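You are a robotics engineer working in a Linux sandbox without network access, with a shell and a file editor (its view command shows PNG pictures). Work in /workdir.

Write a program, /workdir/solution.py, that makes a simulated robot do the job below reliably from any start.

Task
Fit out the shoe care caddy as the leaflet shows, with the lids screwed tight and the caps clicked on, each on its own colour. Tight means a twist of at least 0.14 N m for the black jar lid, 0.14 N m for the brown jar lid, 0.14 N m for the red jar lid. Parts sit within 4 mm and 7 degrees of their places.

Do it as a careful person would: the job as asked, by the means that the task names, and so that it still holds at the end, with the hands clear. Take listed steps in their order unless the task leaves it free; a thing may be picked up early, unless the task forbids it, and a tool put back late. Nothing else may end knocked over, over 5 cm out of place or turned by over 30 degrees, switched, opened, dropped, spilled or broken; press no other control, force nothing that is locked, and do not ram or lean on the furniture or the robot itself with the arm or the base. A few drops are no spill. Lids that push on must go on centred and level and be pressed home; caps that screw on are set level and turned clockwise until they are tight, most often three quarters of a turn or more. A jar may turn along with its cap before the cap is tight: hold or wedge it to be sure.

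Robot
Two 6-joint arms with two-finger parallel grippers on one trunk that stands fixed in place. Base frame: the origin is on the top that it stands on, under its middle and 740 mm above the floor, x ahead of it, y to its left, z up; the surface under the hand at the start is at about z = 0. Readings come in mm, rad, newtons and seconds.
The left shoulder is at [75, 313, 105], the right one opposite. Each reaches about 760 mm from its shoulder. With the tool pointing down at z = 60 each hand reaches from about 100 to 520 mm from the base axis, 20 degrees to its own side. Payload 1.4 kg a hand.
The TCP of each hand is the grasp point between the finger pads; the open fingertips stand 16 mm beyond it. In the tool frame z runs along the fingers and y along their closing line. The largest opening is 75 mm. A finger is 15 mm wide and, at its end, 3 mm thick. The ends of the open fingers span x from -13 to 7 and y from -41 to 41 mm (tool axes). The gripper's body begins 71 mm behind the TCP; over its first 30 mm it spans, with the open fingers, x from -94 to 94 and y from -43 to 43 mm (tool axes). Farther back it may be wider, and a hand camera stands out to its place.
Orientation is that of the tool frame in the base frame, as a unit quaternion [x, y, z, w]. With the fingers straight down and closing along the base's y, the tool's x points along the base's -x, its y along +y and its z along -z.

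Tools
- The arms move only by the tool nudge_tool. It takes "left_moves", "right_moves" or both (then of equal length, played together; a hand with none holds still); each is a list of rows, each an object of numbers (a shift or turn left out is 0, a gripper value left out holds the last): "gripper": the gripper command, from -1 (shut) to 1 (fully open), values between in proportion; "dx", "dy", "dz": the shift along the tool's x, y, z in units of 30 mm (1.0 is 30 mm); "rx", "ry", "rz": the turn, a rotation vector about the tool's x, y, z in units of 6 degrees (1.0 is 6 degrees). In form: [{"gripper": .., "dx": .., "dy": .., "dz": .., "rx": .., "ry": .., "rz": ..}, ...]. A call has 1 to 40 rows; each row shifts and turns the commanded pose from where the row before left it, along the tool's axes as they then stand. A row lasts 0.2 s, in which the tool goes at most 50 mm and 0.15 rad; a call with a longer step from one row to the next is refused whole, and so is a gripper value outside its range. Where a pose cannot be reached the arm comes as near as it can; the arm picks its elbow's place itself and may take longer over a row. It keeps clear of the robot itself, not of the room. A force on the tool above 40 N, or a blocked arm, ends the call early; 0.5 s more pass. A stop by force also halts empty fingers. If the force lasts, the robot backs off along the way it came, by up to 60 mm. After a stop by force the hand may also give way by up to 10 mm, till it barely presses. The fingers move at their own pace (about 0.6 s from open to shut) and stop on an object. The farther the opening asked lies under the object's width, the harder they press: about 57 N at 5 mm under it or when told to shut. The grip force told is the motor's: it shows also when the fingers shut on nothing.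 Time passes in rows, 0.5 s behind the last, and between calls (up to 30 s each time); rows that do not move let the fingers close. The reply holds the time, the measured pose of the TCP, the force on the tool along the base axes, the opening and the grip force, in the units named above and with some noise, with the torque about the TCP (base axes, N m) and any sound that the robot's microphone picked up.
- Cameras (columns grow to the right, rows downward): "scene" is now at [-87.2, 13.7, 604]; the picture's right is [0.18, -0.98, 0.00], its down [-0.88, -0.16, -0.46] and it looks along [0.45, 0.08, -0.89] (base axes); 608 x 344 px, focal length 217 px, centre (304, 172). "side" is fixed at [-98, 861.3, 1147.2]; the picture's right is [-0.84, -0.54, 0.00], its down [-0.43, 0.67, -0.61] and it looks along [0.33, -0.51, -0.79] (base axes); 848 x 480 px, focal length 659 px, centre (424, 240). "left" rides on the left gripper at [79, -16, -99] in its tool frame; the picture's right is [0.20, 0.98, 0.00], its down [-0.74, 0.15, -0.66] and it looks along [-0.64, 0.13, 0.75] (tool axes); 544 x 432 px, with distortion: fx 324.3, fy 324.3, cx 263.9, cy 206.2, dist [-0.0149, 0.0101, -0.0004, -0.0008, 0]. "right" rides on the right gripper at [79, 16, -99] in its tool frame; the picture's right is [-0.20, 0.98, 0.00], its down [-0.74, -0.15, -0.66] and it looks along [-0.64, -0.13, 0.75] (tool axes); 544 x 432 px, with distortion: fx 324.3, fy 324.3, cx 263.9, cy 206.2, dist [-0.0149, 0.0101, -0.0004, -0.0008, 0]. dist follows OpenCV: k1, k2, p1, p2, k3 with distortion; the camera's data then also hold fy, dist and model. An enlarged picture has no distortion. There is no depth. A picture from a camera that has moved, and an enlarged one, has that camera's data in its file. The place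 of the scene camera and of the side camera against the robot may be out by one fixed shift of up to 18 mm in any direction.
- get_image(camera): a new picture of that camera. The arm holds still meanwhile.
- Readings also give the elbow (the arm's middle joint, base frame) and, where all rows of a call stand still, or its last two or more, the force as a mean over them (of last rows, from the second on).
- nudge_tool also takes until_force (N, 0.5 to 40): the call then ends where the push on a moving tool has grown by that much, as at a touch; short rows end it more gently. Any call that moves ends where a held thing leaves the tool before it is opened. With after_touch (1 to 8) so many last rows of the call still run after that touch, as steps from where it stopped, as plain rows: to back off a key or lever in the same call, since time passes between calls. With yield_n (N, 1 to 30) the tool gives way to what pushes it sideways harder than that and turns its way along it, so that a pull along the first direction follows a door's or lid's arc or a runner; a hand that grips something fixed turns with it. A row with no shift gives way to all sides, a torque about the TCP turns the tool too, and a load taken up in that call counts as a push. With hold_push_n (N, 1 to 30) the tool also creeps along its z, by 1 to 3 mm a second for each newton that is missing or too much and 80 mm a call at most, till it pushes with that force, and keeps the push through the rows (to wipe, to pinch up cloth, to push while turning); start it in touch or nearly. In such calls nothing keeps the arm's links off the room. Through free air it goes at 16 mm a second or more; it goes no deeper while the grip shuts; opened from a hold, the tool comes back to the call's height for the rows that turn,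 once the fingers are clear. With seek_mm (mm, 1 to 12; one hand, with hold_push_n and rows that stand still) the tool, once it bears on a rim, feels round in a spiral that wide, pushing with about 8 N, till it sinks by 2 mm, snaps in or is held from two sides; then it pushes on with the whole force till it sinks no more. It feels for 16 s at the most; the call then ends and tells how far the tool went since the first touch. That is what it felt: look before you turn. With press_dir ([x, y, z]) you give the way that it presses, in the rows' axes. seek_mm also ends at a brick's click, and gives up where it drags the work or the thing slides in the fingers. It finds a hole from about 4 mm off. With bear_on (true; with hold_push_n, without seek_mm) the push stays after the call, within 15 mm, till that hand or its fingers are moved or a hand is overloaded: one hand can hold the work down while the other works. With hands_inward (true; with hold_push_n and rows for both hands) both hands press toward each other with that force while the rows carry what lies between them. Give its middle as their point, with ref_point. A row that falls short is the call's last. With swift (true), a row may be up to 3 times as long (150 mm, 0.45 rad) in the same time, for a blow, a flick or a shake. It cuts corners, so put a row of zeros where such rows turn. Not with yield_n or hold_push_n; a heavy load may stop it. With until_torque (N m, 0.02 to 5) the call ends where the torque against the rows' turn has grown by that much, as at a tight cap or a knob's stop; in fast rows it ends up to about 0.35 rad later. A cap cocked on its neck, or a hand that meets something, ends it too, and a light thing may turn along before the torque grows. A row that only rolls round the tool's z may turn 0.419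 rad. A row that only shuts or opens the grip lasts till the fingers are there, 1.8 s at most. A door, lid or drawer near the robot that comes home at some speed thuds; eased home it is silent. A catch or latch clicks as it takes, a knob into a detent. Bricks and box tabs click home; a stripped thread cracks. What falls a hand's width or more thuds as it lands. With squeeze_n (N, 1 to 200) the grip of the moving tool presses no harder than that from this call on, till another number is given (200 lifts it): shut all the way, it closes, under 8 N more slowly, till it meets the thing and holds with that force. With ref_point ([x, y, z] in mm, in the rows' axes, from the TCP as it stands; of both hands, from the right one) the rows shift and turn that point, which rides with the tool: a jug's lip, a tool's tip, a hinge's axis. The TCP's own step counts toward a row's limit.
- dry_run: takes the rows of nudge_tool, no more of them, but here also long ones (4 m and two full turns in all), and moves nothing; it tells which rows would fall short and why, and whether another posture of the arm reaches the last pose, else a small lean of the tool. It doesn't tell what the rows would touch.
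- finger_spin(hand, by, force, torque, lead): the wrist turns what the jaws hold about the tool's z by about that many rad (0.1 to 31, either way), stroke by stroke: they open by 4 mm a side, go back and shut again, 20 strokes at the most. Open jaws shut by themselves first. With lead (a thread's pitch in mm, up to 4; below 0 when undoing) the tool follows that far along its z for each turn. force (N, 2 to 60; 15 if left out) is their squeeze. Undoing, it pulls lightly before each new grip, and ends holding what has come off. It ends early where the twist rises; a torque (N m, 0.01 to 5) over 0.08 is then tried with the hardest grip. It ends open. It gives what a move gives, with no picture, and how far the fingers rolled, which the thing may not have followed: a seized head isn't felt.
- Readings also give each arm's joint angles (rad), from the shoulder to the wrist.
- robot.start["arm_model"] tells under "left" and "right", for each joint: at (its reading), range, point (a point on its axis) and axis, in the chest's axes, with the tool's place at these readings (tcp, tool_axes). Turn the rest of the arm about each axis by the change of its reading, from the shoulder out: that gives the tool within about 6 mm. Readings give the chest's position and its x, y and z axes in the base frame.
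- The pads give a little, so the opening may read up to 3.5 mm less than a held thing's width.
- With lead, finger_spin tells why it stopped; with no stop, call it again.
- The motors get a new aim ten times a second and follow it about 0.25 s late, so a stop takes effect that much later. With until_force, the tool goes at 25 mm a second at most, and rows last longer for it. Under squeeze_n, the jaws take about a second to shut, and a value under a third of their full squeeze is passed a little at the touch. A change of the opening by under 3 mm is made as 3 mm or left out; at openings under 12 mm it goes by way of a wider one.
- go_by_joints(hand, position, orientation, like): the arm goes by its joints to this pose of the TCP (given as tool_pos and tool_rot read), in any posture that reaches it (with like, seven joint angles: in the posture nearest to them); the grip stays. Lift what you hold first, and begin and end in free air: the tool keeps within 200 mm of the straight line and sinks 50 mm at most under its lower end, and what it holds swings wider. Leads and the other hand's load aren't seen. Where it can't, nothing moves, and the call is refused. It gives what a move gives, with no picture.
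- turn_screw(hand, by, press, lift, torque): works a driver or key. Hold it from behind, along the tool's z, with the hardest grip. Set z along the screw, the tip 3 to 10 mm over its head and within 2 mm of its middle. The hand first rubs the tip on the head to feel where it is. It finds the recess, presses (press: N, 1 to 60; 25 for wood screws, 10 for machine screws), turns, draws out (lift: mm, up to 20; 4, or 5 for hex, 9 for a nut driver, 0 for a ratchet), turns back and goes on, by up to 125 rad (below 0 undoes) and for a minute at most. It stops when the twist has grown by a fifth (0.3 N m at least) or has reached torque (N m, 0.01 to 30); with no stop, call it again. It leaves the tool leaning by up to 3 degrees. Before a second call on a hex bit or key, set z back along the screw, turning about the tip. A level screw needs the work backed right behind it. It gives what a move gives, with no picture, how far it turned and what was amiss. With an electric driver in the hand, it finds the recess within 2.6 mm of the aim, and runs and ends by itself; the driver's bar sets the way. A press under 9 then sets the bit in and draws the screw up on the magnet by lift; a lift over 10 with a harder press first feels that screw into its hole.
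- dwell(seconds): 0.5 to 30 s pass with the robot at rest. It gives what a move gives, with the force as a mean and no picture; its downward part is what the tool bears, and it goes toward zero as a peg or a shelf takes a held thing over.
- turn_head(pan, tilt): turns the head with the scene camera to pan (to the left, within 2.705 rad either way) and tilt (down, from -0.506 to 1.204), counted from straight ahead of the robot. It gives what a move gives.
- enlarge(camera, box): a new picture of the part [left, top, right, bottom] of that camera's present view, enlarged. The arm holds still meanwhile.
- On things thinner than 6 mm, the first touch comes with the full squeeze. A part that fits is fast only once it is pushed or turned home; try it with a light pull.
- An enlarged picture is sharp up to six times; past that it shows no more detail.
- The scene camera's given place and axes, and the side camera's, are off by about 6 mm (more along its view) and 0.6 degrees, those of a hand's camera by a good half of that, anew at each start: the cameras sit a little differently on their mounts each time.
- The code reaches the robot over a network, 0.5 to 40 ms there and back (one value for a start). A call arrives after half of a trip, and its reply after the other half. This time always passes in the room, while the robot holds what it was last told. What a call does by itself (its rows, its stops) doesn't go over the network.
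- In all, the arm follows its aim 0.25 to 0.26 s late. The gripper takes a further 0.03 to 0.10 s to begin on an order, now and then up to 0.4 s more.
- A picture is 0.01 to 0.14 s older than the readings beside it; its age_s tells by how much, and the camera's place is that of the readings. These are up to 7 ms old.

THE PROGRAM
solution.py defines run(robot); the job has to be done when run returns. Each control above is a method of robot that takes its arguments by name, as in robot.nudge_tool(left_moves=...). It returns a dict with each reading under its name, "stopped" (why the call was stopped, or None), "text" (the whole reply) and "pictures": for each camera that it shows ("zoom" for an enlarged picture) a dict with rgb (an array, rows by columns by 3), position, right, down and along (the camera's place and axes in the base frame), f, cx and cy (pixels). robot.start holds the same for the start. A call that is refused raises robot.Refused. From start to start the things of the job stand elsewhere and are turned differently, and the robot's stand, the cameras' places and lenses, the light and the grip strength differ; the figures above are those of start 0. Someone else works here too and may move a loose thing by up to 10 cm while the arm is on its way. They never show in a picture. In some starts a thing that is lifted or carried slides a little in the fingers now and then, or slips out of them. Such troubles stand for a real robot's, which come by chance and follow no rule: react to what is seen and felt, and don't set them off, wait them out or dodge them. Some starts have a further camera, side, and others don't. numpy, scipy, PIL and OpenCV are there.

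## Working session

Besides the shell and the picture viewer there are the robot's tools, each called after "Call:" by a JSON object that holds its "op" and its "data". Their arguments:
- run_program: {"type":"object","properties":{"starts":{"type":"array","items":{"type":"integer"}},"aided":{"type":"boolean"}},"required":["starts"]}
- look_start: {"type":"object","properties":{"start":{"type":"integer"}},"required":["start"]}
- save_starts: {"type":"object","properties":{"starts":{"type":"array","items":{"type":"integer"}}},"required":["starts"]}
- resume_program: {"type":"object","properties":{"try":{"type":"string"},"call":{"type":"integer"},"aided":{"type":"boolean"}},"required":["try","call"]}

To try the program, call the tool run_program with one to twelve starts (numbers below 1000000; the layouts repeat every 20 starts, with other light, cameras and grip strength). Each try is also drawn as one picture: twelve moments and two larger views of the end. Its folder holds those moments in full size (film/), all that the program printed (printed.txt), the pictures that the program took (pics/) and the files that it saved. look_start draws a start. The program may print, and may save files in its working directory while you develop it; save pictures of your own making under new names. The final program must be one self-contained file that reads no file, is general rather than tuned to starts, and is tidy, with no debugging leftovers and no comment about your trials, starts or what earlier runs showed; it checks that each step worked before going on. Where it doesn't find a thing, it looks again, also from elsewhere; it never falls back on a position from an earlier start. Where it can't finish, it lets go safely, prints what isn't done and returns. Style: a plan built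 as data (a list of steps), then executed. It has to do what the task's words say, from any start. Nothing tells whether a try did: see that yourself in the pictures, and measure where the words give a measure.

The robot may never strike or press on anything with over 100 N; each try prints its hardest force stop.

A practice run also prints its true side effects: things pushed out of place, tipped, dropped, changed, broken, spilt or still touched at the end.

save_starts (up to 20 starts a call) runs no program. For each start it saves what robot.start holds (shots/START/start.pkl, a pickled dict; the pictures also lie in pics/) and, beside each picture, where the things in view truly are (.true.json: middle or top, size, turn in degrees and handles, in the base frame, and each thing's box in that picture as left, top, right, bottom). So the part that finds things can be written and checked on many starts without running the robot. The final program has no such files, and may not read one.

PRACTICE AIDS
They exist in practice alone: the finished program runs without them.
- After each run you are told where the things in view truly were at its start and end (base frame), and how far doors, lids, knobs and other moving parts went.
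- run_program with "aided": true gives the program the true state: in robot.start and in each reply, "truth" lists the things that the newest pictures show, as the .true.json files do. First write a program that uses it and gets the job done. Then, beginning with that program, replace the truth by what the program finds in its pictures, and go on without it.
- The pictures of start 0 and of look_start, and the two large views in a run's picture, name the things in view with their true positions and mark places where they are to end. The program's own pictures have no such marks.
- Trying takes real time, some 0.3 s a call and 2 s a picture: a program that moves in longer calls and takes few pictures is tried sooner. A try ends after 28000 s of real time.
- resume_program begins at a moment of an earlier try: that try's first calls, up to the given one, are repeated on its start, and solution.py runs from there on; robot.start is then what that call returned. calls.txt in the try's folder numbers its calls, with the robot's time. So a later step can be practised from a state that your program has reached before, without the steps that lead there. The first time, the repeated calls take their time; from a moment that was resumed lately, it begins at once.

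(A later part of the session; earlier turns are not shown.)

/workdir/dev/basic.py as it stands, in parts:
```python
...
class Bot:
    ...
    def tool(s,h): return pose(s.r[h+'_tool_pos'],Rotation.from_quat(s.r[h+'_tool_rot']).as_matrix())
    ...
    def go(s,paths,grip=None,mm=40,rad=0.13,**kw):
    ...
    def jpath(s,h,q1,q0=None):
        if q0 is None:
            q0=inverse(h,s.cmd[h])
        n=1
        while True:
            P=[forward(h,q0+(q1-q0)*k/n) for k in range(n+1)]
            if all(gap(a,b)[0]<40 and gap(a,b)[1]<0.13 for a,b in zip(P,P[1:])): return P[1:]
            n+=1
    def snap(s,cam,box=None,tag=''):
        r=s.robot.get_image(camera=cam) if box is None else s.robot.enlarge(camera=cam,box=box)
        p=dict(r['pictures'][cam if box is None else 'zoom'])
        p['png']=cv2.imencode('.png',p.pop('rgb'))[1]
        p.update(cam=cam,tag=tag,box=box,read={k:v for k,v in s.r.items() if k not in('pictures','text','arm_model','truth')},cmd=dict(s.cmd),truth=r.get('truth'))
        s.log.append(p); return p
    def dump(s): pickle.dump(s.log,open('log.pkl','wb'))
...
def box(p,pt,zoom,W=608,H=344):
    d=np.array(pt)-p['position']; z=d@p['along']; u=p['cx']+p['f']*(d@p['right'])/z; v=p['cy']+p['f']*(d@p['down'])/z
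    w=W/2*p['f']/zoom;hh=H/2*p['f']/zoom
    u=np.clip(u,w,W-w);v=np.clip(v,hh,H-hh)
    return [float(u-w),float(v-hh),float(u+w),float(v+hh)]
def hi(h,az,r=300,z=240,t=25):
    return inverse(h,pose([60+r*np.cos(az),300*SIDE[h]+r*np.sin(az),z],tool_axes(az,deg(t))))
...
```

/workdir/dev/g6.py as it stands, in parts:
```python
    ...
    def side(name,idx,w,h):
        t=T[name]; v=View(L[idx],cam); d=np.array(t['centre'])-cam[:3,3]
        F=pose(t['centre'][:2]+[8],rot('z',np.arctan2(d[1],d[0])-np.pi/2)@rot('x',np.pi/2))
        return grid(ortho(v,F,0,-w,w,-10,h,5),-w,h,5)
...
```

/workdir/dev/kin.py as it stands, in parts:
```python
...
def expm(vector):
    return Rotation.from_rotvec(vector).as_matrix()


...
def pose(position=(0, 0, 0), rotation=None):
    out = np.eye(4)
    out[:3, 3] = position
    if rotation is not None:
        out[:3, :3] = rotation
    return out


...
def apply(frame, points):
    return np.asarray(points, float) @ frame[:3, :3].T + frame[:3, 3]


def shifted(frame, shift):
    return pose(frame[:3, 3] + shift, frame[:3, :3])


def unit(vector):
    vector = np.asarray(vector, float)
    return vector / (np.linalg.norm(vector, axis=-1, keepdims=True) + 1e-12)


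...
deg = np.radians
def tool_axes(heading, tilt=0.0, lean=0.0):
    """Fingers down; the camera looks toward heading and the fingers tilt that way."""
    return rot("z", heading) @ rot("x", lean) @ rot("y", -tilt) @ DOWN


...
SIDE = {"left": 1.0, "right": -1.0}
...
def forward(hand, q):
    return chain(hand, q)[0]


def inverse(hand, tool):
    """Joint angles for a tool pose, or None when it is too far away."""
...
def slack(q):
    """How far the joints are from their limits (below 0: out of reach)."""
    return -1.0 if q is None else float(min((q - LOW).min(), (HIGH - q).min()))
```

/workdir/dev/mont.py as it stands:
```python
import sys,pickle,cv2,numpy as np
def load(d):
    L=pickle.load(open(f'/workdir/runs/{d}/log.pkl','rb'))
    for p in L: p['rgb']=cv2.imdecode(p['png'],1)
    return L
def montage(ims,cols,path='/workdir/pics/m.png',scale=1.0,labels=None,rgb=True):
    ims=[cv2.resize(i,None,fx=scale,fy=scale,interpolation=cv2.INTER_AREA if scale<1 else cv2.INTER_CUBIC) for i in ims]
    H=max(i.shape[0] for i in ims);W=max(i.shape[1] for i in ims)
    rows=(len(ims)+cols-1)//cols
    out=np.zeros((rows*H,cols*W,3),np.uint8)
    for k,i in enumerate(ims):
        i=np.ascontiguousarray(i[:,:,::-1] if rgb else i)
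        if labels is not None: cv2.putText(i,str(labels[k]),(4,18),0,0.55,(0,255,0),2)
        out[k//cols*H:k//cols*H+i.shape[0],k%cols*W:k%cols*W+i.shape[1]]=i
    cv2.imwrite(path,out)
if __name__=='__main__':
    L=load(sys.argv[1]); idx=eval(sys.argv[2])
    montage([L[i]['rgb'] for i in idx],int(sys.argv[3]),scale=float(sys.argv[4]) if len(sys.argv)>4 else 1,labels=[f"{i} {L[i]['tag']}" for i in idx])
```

```bash
cd /workdir/dev; export OMP_NUM_THREADS=1; python mont.py 006_start8 "[0,1,3,5,7,9]" 3 1.0; cp ../pics/m.png ../pics/m1.png; python mont.py 006_start8 "[12,13,14,15]" 2 1.3; cat g1.py g3.py g6.py bundle.py
```

```text
from dbg import *
import time,json
TOP=(140,88,64);SIDEC=(95,58,42);FLO=(92,56,42)
W=(TOP,SIDEC)
G=dict(wall=8,jx=95,jy=-45,jro=30,jri=26,jz=16,sx=-20,sp=95,sy=48,sro=12.5,sri=8,sz=38,bx=20,by=48,bro=19,bri=16,bz=24,
 hx=20,hy=48,hlo=15.5,hli=12,hwo=7,hwi=3.5,hz=34,rx=47.5,ri=4,ro=8,rd=5,rz=46,ei=4,eo=8,ed=5,ey=0,L=150,Wd=95)
def caddy(g):
    globals().update(g); w=wall
    B=[(box(-L,L,-Wd,w-Wd,0,50),W),(box(-L,L,Wd-w,Wd,0,50),W),(box(-L,w-L,w-Wd,Wd-w,0,50),W),(box(L-w,L,w-Wd,Wd-w,0,50),W),(box(w-L,L-w,w-Wd,Wd-w,0,6),(FLO,FLO))]
    for s in (-1,1):
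        B+=[(box(hx-hlo,hx+hlo,hy+s*hwi,hy+s*hwo,6,hz),W),(box(hx+s*hli,hx+s*hlo,hy-hwi,hy+hwi,6,hz),W)]
        for t in (-1,1):
            B.append((box(s*(L-w),s*(L-w-ed),ey+t*ei,ey+t*eo,6,rz),W))
            for u in (-1,1): B.append((box(u*rx+t*ri,u*rx+t*ro,s*(Wd-w),s*(Wd-w-rd),6,rz),W))
    T=[(k*jx,jy,jri,jro,6,jz,W) for k in (-1,0,1)]+[(k*sp+sx,sy,sri,sro,6,sz,((235,200,85),(110,62,18))) for k in (-1,0,1)]+[(k*sp+bx,by,bri,bro,6,bz,W) for k in (-1,1)]
    return Shape(B,T,step=3)
if __name__=='__main__':
  S=caddy(G); data=[]; ims=[]
  for st in [0,1,2,3,4,5,7,8,9,10]:
    L_=load(f'005_start{st}')
    for p in L_:
        if p['tag'] not in('caddy','cz'): continue
        v=View(p);t=tthings(p['truth'])['shoe care caddy']
        F=pose(t['centre'][:2]+[0],rot('z',deg(t['yaw'])));t0=time.time()
        F2,inf,sh,n=search(v,S,F,[],np.diag([15,15,15,.015,.015,.015])**2)
        print(st,p['tag'],twist_of(F,F2)*[1,1,1,57,57,57],round(sh,2),n,round(time.time()-t0,2))
        data.append((f'005_start{st}',L_.index(p) if 0 else [i for i,x in enumerate(L_) if x is p][0],F2,sh))
  for st in [0,1,4]:
    L_=load(f'004_start{st}')
    t=tthings(L_[1]['truth'])['shoe care caddy'];F=pose(t['centre'][:2]+[0],rot('z',deg(t['yaw'])))
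    for i,p in enumerate(L_):
        if p['tag']!='cal': continue
        v=View(p)
        # prior: camera twist
        A=inv(F)@v.frame; Ad=np.zeros((6,6)); Ad[:3,:3]=Ad[3:,3:]=A[:3,:3]; x=A[:3,3]; Ad[:3,3:]=np.array([[0,-x[2],x[1]],[x[2],0,-x[0]],[-x[1],x[0],0]])@A[:3,:3]
        t0=time.time()
        F2,inf,sh,n=search(v,S,F,[],Ad@np.diag([6,6,6,.04,.04,.04])**2@Ad.T,tries=6)
        print(st,i,p['cam'],twist_of(v.frame,F@inv(F2)@v.frame)*[1,1,1,57,57,57],round(sh,2),n,round(time.time()-t0,2))
        data.append((f'004_start{st}',i,F2,sh))
  pickle.dump(data,open('g1.pkl','wb'))
from dbg import *
import g1,time
G=dict(g1.G); G.update(wall=7.7, jx=95, jy=-45, jro=29.8, jri=25.6, jz=17.6, sx=-22, sp=95, sy=49, sro=12.2, sri=8.2, sz=37.6, bx=19, by=49, bro=19.4, bri=15.5, bz=25.6, hx=20, hy=49, hlo=15.9, hli=13.5, hwo=6.65, hwi=4.3, hz=36.3, rx=47.5, ri=3.5, ro=7.8, rd=5, rz=48.7, ei=3.5, eo=8, ed=5, ey=0, Wd=95)
S=g1.caddy(G)
if __name__=='__main__':
  data=[]
  for st in [0,1,4]:
    L_=load(f'004_start{st}')
    t=tthings(L_[1]['truth'])['shoe care caddy'];F=pose(t['centre'][:2]+[0],rot('z',deg(t['yaw'])))
    for i,p in enumerate(L_):
        if p['tag']!='cal': continue
        v=View(p); Ad=adjoint(inv(F)@v.frame)
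        t0=time.time()
        F2,inf,sh,n=search(v,S,F,[],Ad@np.diag([7,7,7,.05,.05,.05])**2@Ad.T,tries=5)
        cam=F@inv(F2)@v.frame
        Ac=adjoint(inv(F)@cam); infc=Ac.T@inf@Ac
        print(st,i,p['cam'],twist_of(v.frame,cam)*[1,1,1,57,57,57],round(sh,2),n,round(time.time()-t0,2),np.sqrt(np.diag(np.linalg.inv(infc)))*[1,1,1,57,57,57])
        data.append(dict(st=st,i=i,hand=p['cam'],cam=cam,told=v.frame,read=p['read'],F=F,sh=sh,inf=infc))
  pickle.dump(data,open('g3.pkl','wb'))
from dbg import *
import g3
def headcal(L):
    p=L[1];v=View(p);T=tthings(p['truth']);t=T['shoe care caddy']
    F=pose(t['centre'][:2]+[0],rot('z',deg(t['yaw']))); Ad=adjoint(inv(F)@v.frame)
    F2,inf,sh,n=search(v,g3.S,F,[],Ad@np.diag([15,15,15,.007,.007,.007])**2@Ad.T)
    for p in L: T.update(tthings(p['truth']))
    return F@inv(F2)@v.frame,T
def grid(im,x0,z1,res):
    im=im.copy()
    for x in range(-200,200,10):
        u=int((x-x0)*res)
        if 0<=u<im.shape[1]: im[::4,u]=(0,255,255) if x%50 else (255,0,255)
    for z in range(-200,200,10):
        u=int((z1-z)*res)
        if 0<=u<im.shape[0]: im[u,::4]=(0,255,255) if z%50 else (255,0,255)
    return im
if __name__=='__main__':
    L=load('005_start8'); cam,T=headcal(L)
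    def front(name,idx,w,h,off=0):
        t=T[name]; v=View(L[idx],cam)
        F=pose(t['centre'][:2]+[8],rot('z',deg(t['yaw']))@rot('x',np.pi/2))
        return grid(ortho(v,F,off,-w,w,-10,h,5),-w,h,5)
    a=front('handle panel',11,150,125,3); b=front('slotted divider',12,100,125,3); c=front('shoe horn',13,40,125,2)
    def side(name,idx,w,h):
        t=T[name]; v=View(L[idx],cam); d=np.array(t['centre'])-cam[:3,3]
        F=pose(t['centre'][:2]+[8],rot('z',np.arctan2(d[1],d[0])-np.pi/2)@rot('x',np.pi/2))
        return grid(ortho(v,F,0,-w,w,-10,h,5),-w,h,5)
    row=np.hstack([b,c,side('brown dauber',13,22,125),side('white cleaner bottle',7,22,125)])
    montage([a,row],1)
from dbg import *
from scipy.spatial import cKDTree
def bundle(make,G,free,data,iters=5,reaches=(4,3,2,2,2),sig=3.0,verbose=True):
    """data: list of [view,frame,others,spread,prior]"""
    G=dict(G)
    for it in range(iters):
        reach=reaches[min(it,len(reaches)-1)]
        S=make(G); SS=[make({**G,k:G[k]+1e-3}) for k in free]
        H=np.eye(len(free))/sig**2; g=np.zeros(len(free)); shs=[]
        for d in data:
            v,F,oth,spread,prior=d[:5]
            F,_,sh,n=align(v,S,F,oth,spread,(reach,reach),prior); d[1]=F; shs.append(sh)
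            e=expected_edges(v,S,F,oth)
            if len(e[0])<8: continue
            found,q,J=find_edges(v,F,e,reach)
            eye=apply(inv(F),v.frame[:3,3]); P0=S.edges(eye)[0]
            Jg=[]
            for s in SS:
                P1=s.edges(eye)[0]; j=cKDTree(P1).query(e[0])[1]; D=(P1[j]-e[0])/1e-3
                D[np.linalg.norm(D,axis=1)>20]=0
                Jg.append((J[:,:3]*D).sum(1))
            Jg=np.array(Jg).T; w=q/(1+(found/(0.5*reach))**2)**2
            A=J.T@(w[:,None]*J)+np.linalg.inv(spread)*0.25; B=J.T@(w[:,None]*Jg); Ai=np.linalg.inv(A)
            H+=Jg.T@(w[:,None]*Jg)-B.T@Ai@B; g+=Jg.T@(w*found)-B.T@Ai@(J.T@(w*found)+0.25*np.linalg.inv(spread)@twist_of(F,prior))
        step=np.linalg.solve(H,g)
        for k,s in zip(free,step): G[k]+=float(np.clip(s,-2,2))
        if verbose: print(it,'share',np.mean(shs).round(3),'step',np.abs(step).max().round(2))
    sd=np.sqrt(np.diag(np.linalg.inv(H)))
    print(', '.join(f'{k}={G[k]:.2f}'+(f'(±{s:.1f})' if s>0.2 else '') for k,s in zip(free,sd)))
    return G
```

View /workdir/pics/m1.png

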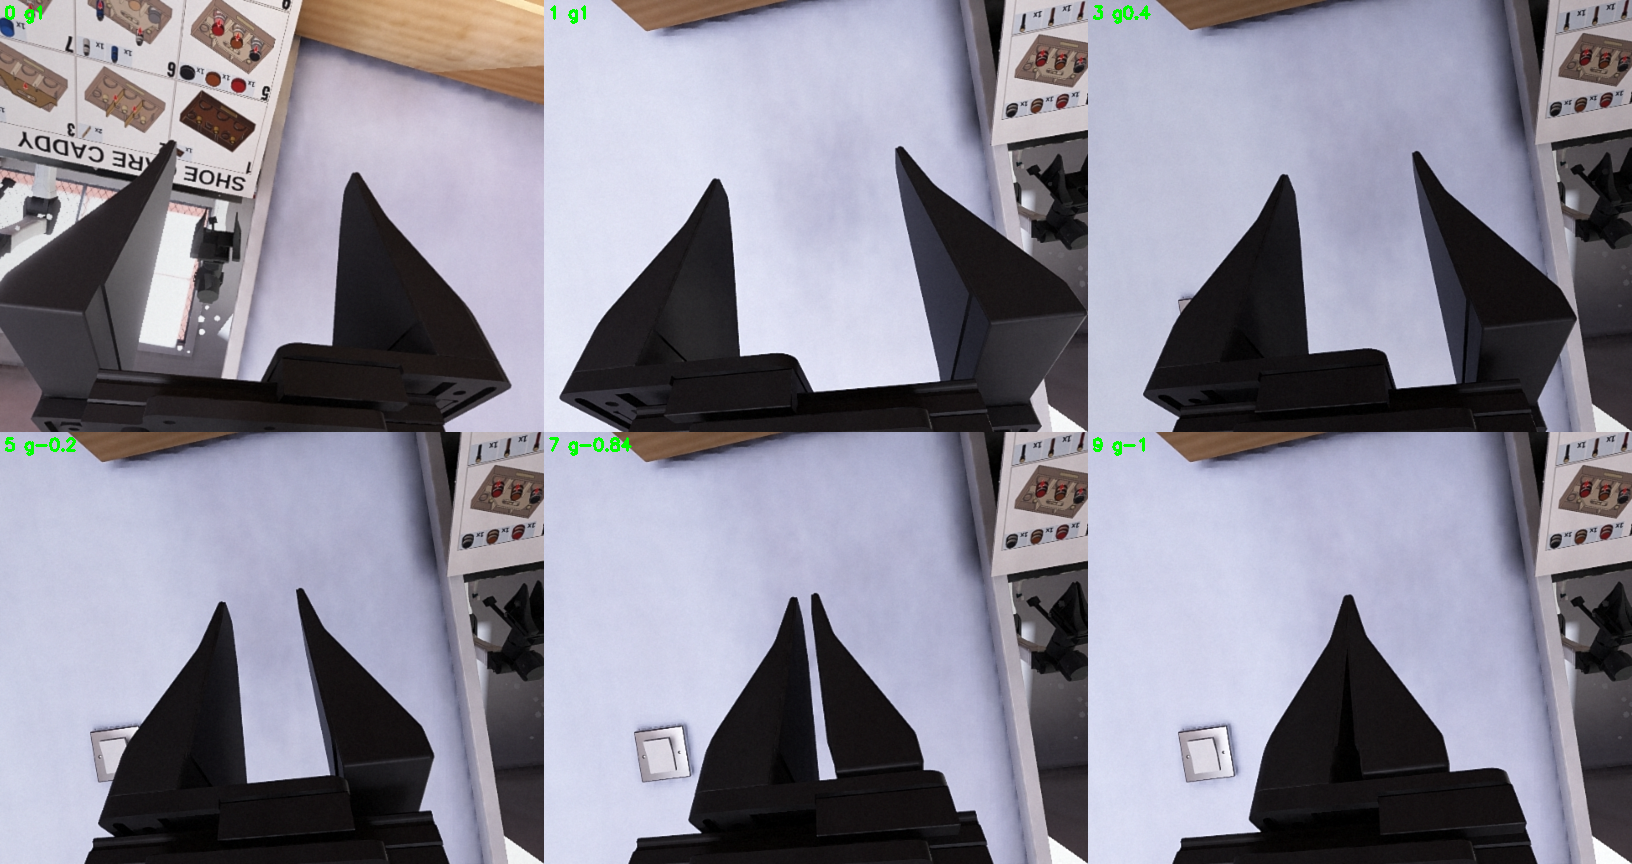

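View /workdir/pics/m.png

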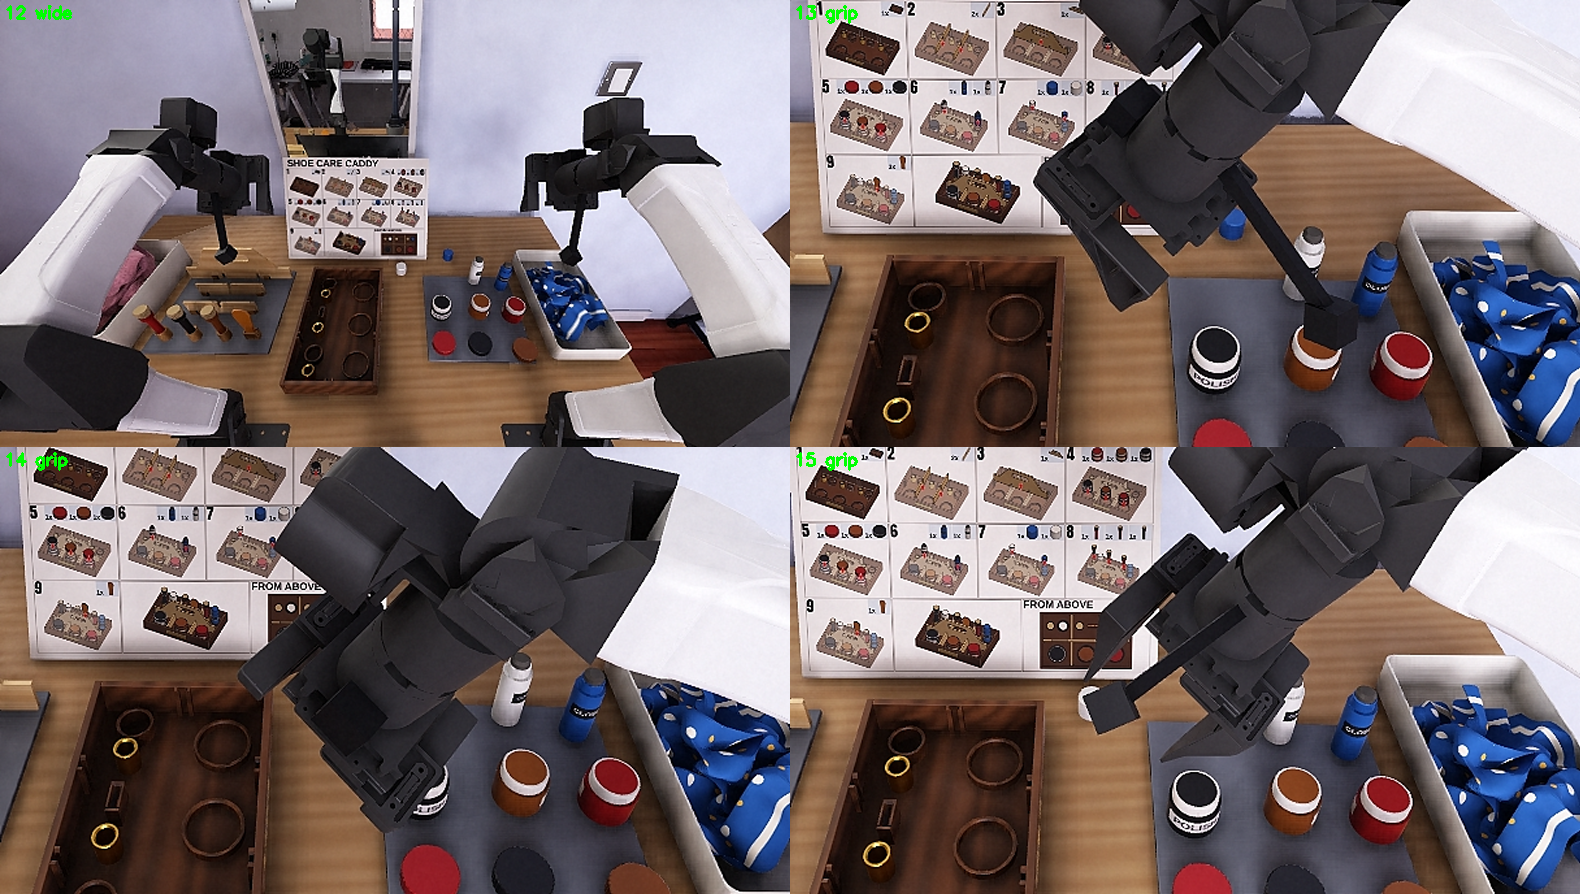

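```bash
cd /workdir; ls shots/0 shots/0/pics; python - <<'E'
import json,glob
for f in sorted(glob.glob('shots/0/pics/*.true.json')):
    t=json.load(open(f)); t=t['things'] if isinstance(t,dict) else t
    print(f,[x['name'] for x in t])
t=json.load(open(glob.glob('shots/0/pics/*side.true.json')[0])); print(type(t)); t=t['things'] if isinstance(t,dict) else t
for x in t: print({k:v for k,v in x.items() if k!='box'})
E
cat tab.txt | head -30
```

```text
shots/0:
pics
start.pkl

shots/0/pics:
000_left.json
000_left.png
000_left.true.json
000_right.json
000_right.png
000_right.true.json
000_scene.json
000_scene.png
000_scene.true.json
000_side.json
000_side.png
000_side.true.json
shots/0/pics/000_left.true.json ['shoe care caddy', 'slotted divider', 'slotted divider', 'handle panel', 'black dauber', 'brown dauber', 'red dauber', 'shoe horn', 'black polish jar', 'brown polish jar', 'red polish jar', 'white cleaner bottle', 'blue gloss bottle', 'black jar lid', 'brown jar lid', 'red jar lid']
shots/0/pics/000_right.true.json ['shoe care caddy', 'slotted divider', 'slotted divider', 'handle panel', 'black dauber', 'brown dauber', 'red dauber', 'shoe horn', 'black polish jar', 'brown polish jar', 'red polish jar', 'white cleaner bottle', 'blue gloss bottle', 'black jar lid', 'brown jar lid', 'red jar lid']
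shots/0/pics/000_scene.true.json ['shoe care caddy', 'slotted divider', 'slotted divider', 'handle panel', 'black dauber', 'brown dauber', 'red dauber', 'shoe horn', 'black polish jar', 'brown polish jar', 'red polish jar', 'white cleaner bottle', 'blue gloss bottle', 'black jar lid', 'brown jar lid', 'red jar lid']
shots/0/pics/000_side.true.json ['shoe care caddy', 'slotted divider', 'slotted divider', 'handle panel', 'black dauber', 'brown dauber', 'red dauber', 'shoe horn', 'black polish jar', 'brown polish jar', 'red polish jar', 'white cleaner bottle', 'blue gloss bottle', 'black jar lid', 'brown jar lid', 'red jar lid']
<class 'dict'>
{'name': 'shoe care caddy', 'centre': [399.0, 109.0, 25.0], 'size': [300.0, 190.0, 50.0], 'yaw': 93.0, 'tilt': 0, 'foot_top_z': [0.0, 50.0]}
{'name': 'slotted divider', 'centre': [387.0, 433.0, 29.0], 'size': [172.0, 6.0, 42.0], 'yaw': -90.0, 'tilt': 0, 'foot_top_z': [8.0, 50.0]}
{'name': 'slotted divider', 'centre': [332.0, 433.0, 29.0], 'size': [172.0, 6.0, 42.0], 'yaw': -90.0, 'tilt': 0, 'foot_top_z': [8.0, 50.0]}
{'name': 'handle panel', 'centre': [442.0, 433.0, 66.0], 'size': [282.0, 6.0, 116.0], 'yaw': -90.0, 'tilt': 0, 'foot_top_z': [8.0, 124.0]}
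{'name': 'black dauber', 'centre': [265.0, 468.0, 64.0], 'size': [27.0, 27.0, 112.0], 'yaw': -90.0, 'tilt': 0, 'foot_top_z': [8.0, 120.0]}
{'name': 'brown dauber', 'centre': [265.0, 398.0, 64.0], 'size': [27.0, 27.0, 112.0], 'yaw': -90.0, 'tilt': 0, 'foot_top_z': [8.0, 120.0]}
{'name': 'red dauber', 'centre': [265.0, 538.0, 64.0], 'size': [27.0, 27.0, 112.0], 'yaw': -90.0, 'tilt': 0, 'foot_top_z': [8.0, 120.0]}
{'name': 'shoe horn', 'centre': [265.0, 333.0, 64.0], 'size': [36.0, 4.0, 112.0], 'yaw': -90.0, 'tilt': 0, 'foot_top_z': [8.0, 120.0]}
{'name': 'black polish jar', 'centre': [362.0, -98.0, 31.0], 'size': [50.0, 50.0, 46.0], 'yaw': -90.0, 'tilt': 0, 'foot_top_z': [8.0, 54.0]}
{'name': 'brown polish jar', 'centre': [363.0, -181.0, 31.0], 'size': [50.0, 50.0, 46.0], 'yaw': -90.0, 'tilt': 0, 'foot_top_z': [8.0, 54.0]}
{'name': 'red polish jar', 'centre': [381.0, -285.0, 31.0], 'size': [50.0, 50.0, 46.0], 'yaw': -166.0, 'tilt': 0, 'foot_top_z': [8.0, 54.0]}
{'name': 'white cleaner bottle', 'centre': [464.0, -206.0, 55.0], 'size': [30.0, 30.0, 94.0], 'yaw': 8.0, 'tilt': 0, 'foot_top_z': [8.0, 102.0]}
{'name': 'blue gloss bottle', 'centre': [448.0, -271.0, 55.0], 'size': [30.0, 30.0, 94.0], 'yaw': -90.0, 'tilt': 0, 'foot_top_z': [8.0, 102.0]}
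{'name': 'black jar lid', 'centre': [264.0, -188.0, 16.0], 'size': [52.0, 52.0, 15.0], 'yaw': -77.0, 'tilt': 0, 'foot_top_z': [8.0, 23.0]}
{'name': 'brown jar lid', 'centre': [245.0, -287.0, 13.0], 'size': [52.0, 52.0, 15.0], 'yaw': -87.0, 'tilt': 14, 'foot_top_z': [-2.0, 29.0]}
{'name': 'red jar lid', 'centre': [279.0, -99.0, 16.0], 'size': [52.0, 52.0, 15.0], 'yaw': -90.0, 'tilt': 0, 'foot_top_z': [8.0, 23.0]}
shoe care caddy
   0 [399, 109, 25] [300, 190, 50] 93 0 [0, 50] 
   1 [251, 55, 25] [300, 190, 50] 170 0 [0, 50] 
   2 [279, 7, 25] [300, 190, 50] 29 0 [0, 50] 
   3 [259, 124, 25] [300, 190, 50] 173 0 [0, 50] 
   4 [281, 137, 25] [300, 190, 50] 176 0 [0, 50] 
   5 [225, 103, 25] [300, 190, 50] -82 0 [0, 50] 
   7 [272, 1, 25] [300, 190, 50] -152 0 [0, 50] 
   8 [295, 131, 25] [300, 190, 50] 0 0 [0, 50] 
   9 [330, 59, 25] [300, 190, 50] -177 0 [0, 50] 
   10 [265, 105, 25] [300, 190, 50] 14 0 [0, 50] 
   11 [269, 74, 25] [300, 190, 50] 163 0 [0, 50] 
   12 [330, 9, 25] [300, 190, 50] -96 0 [0, 50] 
   13 [312, 24, 25] [300, 190, 50] -13 0 [0, 50] 
   14 [259, 71, 25] [300, 190, 50] -1 0 [0, 50] 
   15 [253, 68, 25] [300, 190, 50] 177 0 [0, 50] 
   16 [268, 111, 25] [300, 190, 50] -91 0 [0, 50] 
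   17 [306, 92, 25] [300, 190, 50] 166 0 [0, 50] 
   18 [279, 155, 25] [300, 190, 50] -92 0 [0, 50] 
   19 [259, 116, 25] [300, 190, 50] -176 0 [0, 50] 
slotted divider
   0 [387, 433, 29] [172, 6, 42] -90 0 [8, 50] 
   0 [332, 433, 29] [172, 6, 42] -90 0 [8, 50] 
   1 [387, 333, 29] [172, 6, 42] -90 0 [8, 50] 
   1 [332, 333, 29] [172, 6, 42] -90 0 [8, 50] 
   2 [376, 336, 29] [172, 6, 42] -92 0 [8, 50] 
   2 [321, 338, 29] [172, 6, 42] -92 0 [8, 50] 
   3 [379, 438, 29] [172, 6, 42] -91 0 [8, 50] 
   3 [324, 439, 29] [172, 6, 42] -91 0 [8, 50] 
   4 [387, 433, 29] [172, 6, 42] -90 0 [8, 50] 
```

```bash
cd /workdir/dev; python - <<'E'
from mont import *
import os
ims=[];lab=[]
for s in range(20):
    f=f'/workdir/shots/{s}/pics/000_side.png'
    if os.path.exists(f): ims.append(cv2.imread(f)[:,:,::-1][40:440,100:760]);lab.append(s)
print(lab)
montage(ims[:9],3,labels=lab,scale=0.95)
ims=[load(f'005_start{s}')[0]['rgb'] for s in [0,1,2,3,4,5,7,9,10]]
montage(ims,3,path='/workdir/pics/m1.png',labels=[0,1,2,3,4,5,7,9,10])
E
```

```text
[0, 1, 2, 3, 4, 5, 7, 8, 9, 10, 11, 12, 13, 14, 15, 16, 17, 18, 19]
```

View /workdir/pics/m.png

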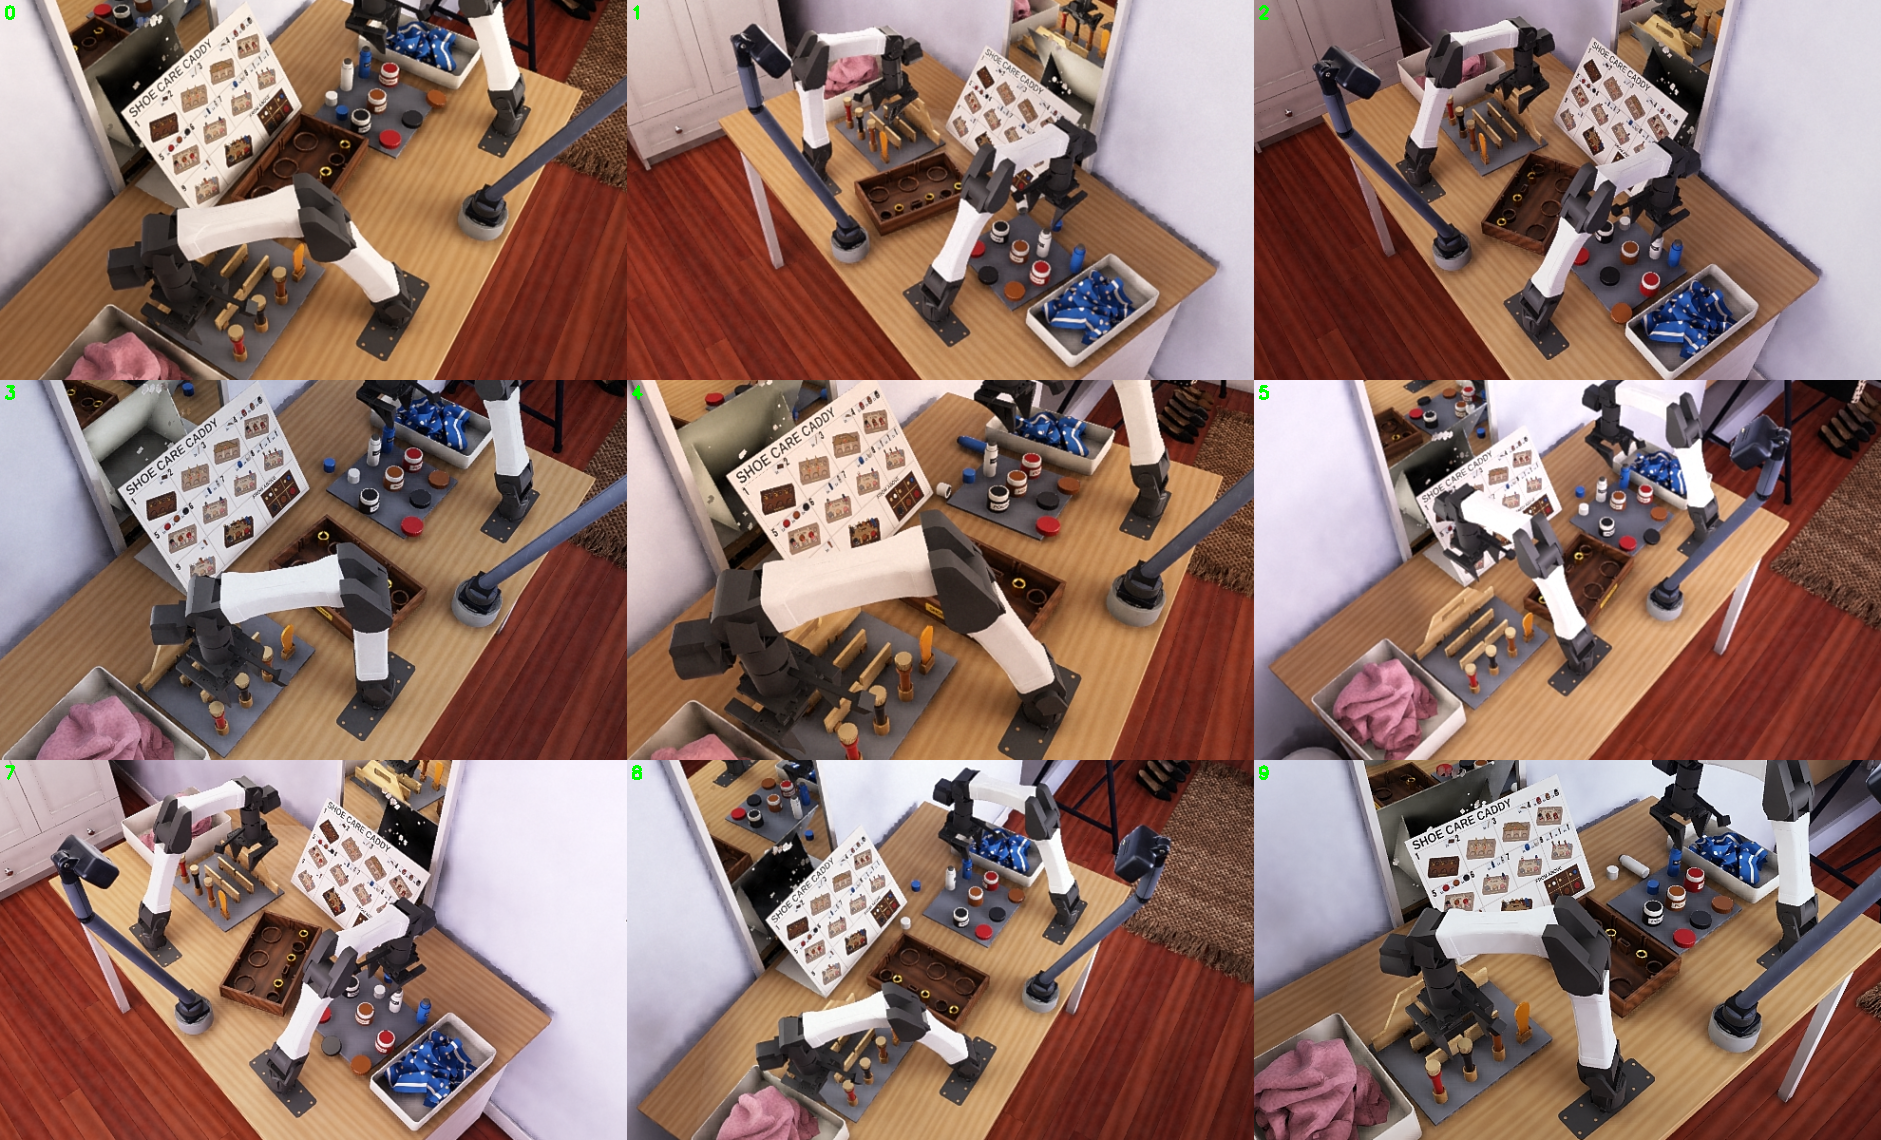

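View /workdir/pics/m1.png

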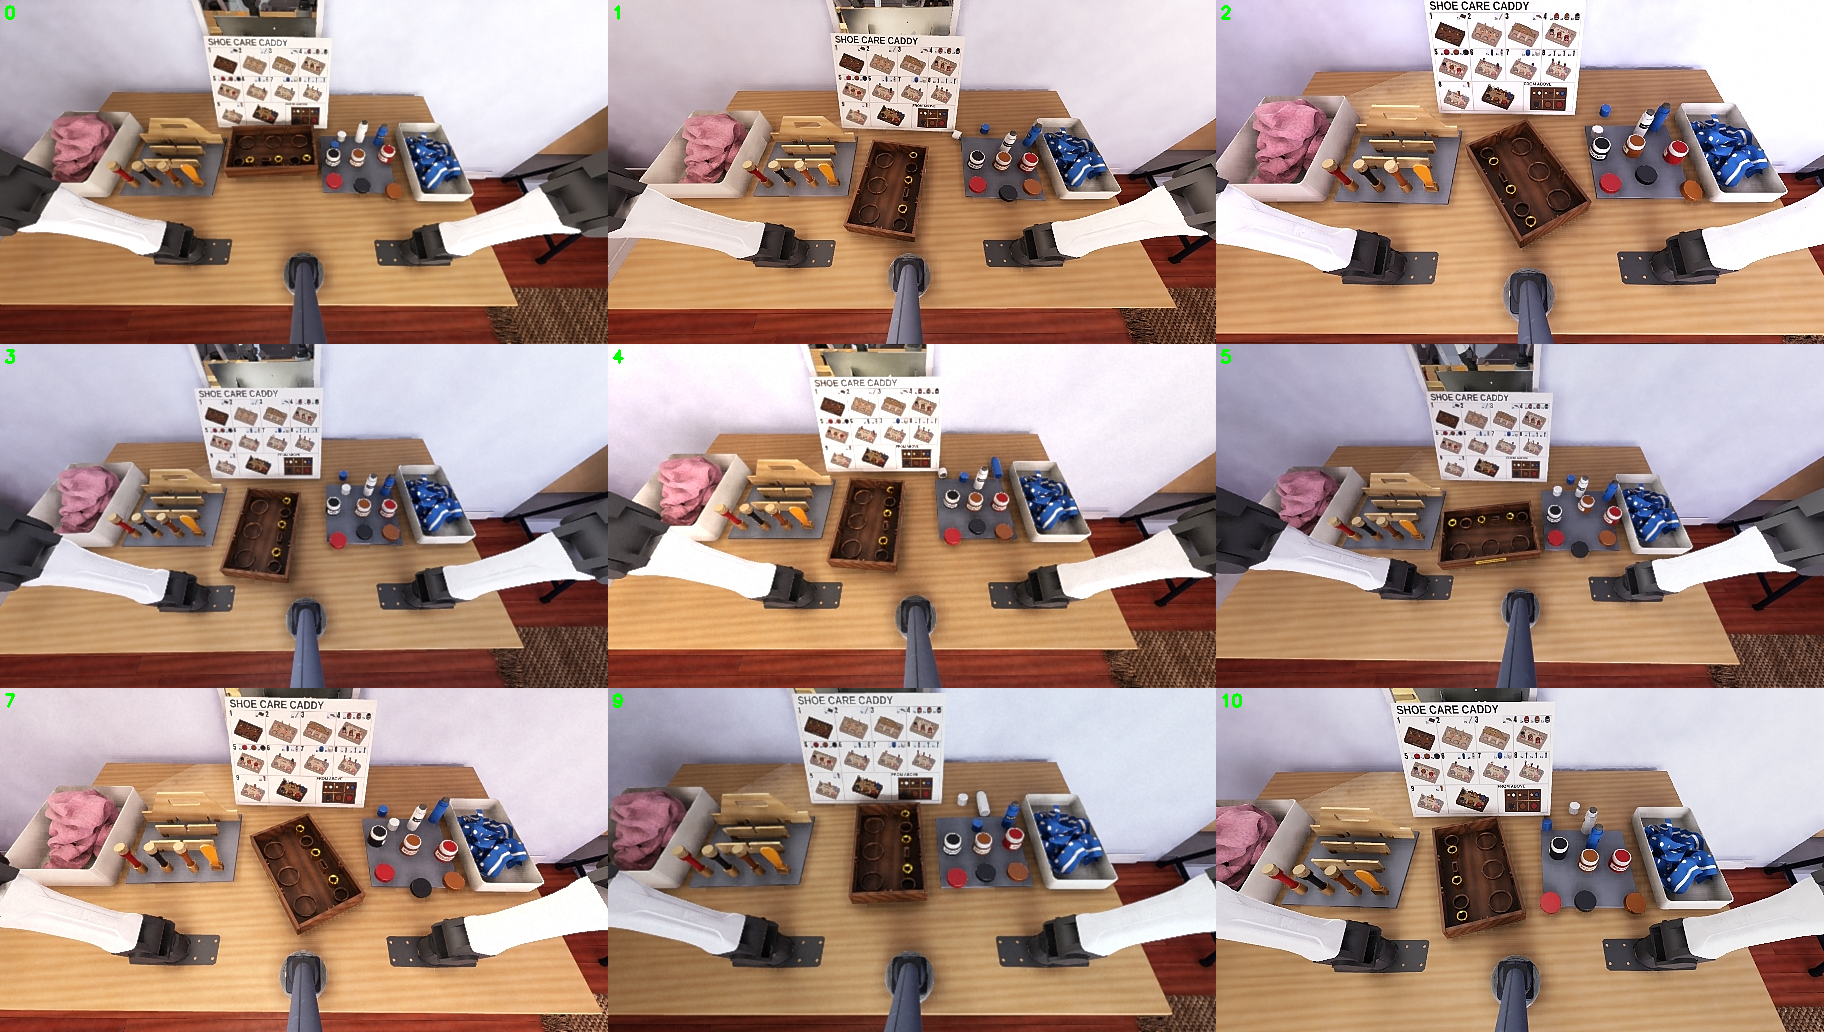

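```bash
cd /workdir; cat > solution.py <<'E'
import sys
sys.path.insert(0,'/workdir/dev')
from basic import *
def lookat(hand,cam_pos,target):
    best=None
    for heading in np.arange(-180,180,5):
      for tilt in np.arange(0,121,3):
        R=tool_axes(deg(heading),deg(tilt))
        along=R@np.array([-0.54,0.13*SIDE[hand],0.83]); 
        e=1-unit(along)@unit(np.array(target)-cam_pos)
        T=pose(cam_pos-R@[79,-16*SIDE[hand],-99],R)
        if slack(inverse(hand,T))>0.05 and (best is None or e<best[0]): best=(e,T)
    return best
def run(robot):
    b=Bot(robot)
    P={}
    for h in SIDE:
        q0=inverse(h,b.cmd[h]); q1=hi(h,q0[0]); q2=hi(h,0,r=330,z=300,t=50)
        P[h]=b.jpath(h,q1)+b.jpath(h,q2,q1)
    b.go(P)
    tgt=np.array([300.,-90,260])
    e,T=lookat('left',np.array([230.,260,420]),tgt+[-15,-15,35]); print(e,T)
    b.go({'left':b.jpath('left',inverse('left',T))})
    for roll in (0,-45,-90,45,90,-110):
        q=inverse('right',pose(tgt,tool_axes(deg(41),deg(30))))
        q[5]=deg(roll)
        b.go({'right':b.jpath('right',q)})
        p=b.snap('left',tag='full')
        b.snap('left',box(p,apply(forward('right',q),[0,0,-45]),700,544,432),tag=f'r{roll}')
    # friction: small steps on single joints and in space
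    b.go({'right':b.jpath('right',inverse('right',pose([330,-120,170],tool_axes(deg(30),deg(20)))))})
    rec=[]
    rng=np.random.default_rng(0)
    T0=b.cmd['right'].copy()
    def step(T,mm=40):
        b.go({'right':[T]},mm=mm); rec.append((b.r['clock'],T.copy(),b.tool('right'),b.r['right_force'],b.r['right_moment']))
    for ax in range(3):
        for s in [0.5,1,1.5,2,2.5,3,4,5,4.5,4,3,2,1,0,-1,-2,-3,0]:
            step(shifted(T0,np.eye(3)[ax]*s))
    for k in range(25):
        step(T0@pose(rng.normal(0,8,3),expm(rng.normal(0,0.03,3))))
    b.r=robot.dwell(seconds=1.0); rec.append((b.r['clock'],b.cmd['right'].copy(),b.tool('right'),b.r['right_force'],b.r['right_moment']))
    pickle.dump(rec,open('rec.pkl','wb'))
    b.dump()
E
```

```text
(no output)
```

Call:
{"op": "run_program", "data": {"starts": [8]}}

```text
start 8: the program ran to its end; ended at 86 s after 101 calls; force stops 0; side effects: none; picture: runs/007_start8/film.png
truly, at the start (base frame, mm): shoe care caddy middle [295.0, 131.0, 25.0], turned 0.0 degrees; slotted divider middle [387.0, 433.0, 29.0], turned -90.0 degrees; slotted divider middle [332.0, 433.0, 29.0], turned -90.0 degrees; handle panel middle [442.0, 433.0, 66.0], turned -90.0 degrees; black dauber middle [265.0, 468.0, 64.0], turned -90.0 degrees; brown dauber middle [265.0, 398.0, 64.0], turned -90.0 degrees; red dauber middle [265.0, 538.0, 64.0], turned -90.0 degrees; shoe horn middle [265.0, 333.0, 64.0], turned -90.0 degrees; black polish jar middle [331.0, -113.0, 31.0], turned -91.0 degrees; brown polish jar middle [335.0, -210.0, 31.0], turned 16.0 degrees; red polish jar middle [325.0, -293.0, 31.0], turned 109.0 degrees; white cleaner bottle middle [433.0, -219.0, 55.0], turned -35.0 degrees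; blue gloss bottle middle [412.0, -287.0, 55.0], turned -91.0 degrees; black jar lid middle [246.0, -194.0, 16.0], turned -91.0 degrees; brown jar lid middle [231.0, -292.0, 16.0], turned -177.0 degrees; red jar lid middle [248.0, -111.0, 16.0], turned -91.0 degrees
truly, at the end (base frame, mm): shoe care caddy middle [295.0, 131.0, 25.0], turned 0.0 degrees; slotted divider middle [387.0, 433.0, 29.0], turned -90.0 degrees; slotted divider middle [332.0, 433.0, 29.0], turned -90.0 degrees; handle panel middle [442.0, 433.0, 66.0], turned -90.0 degrees; black dauber middle [265.0, 468.0, 64.0], turned -90.0 degrees; brown dauber middle [265.0, 398.0, 64.0], turned -90.0 degrees; red dauber middle [265.0, 538.0, 64.0], turned -90.0 degrees; shoe horn middle [265.0, 333.0, 64.0], turned -90.0 degrees; black polish jar middle [331.0, -113.0, 31.0], turned -91.0 degrees; brown polish jar middle [335.0, -210.0, 31.0], turned 16.0 degrees; red polish jar middle [325.0, -293.0, 31.0], turned 109.0 degrees; white cleaner bottle middle [433.0, -219.0, 55.0], turned -35.0 degrees; blue gloss bottle middle [412.0, -287.0, 55.0], turned -91.0 degrees; black jar lid middle [246.0, -194.0, 16.0], turned -91.0 degrees; brown jar lid middle [231.0, -292.0, 16.0], turned -177.0 degrees; red jar lid middle [248.0, -111.0, 16.0], turned -91.0 degrees
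0.27696834749455246 [[ -0.11   0.91   0.41 293.56]
 [  0.23   0.42  -0.88 161.56]
 [ -0.97   0.    -0.26 470.69]
 [  0.     0.     0.     1.  ]]
```

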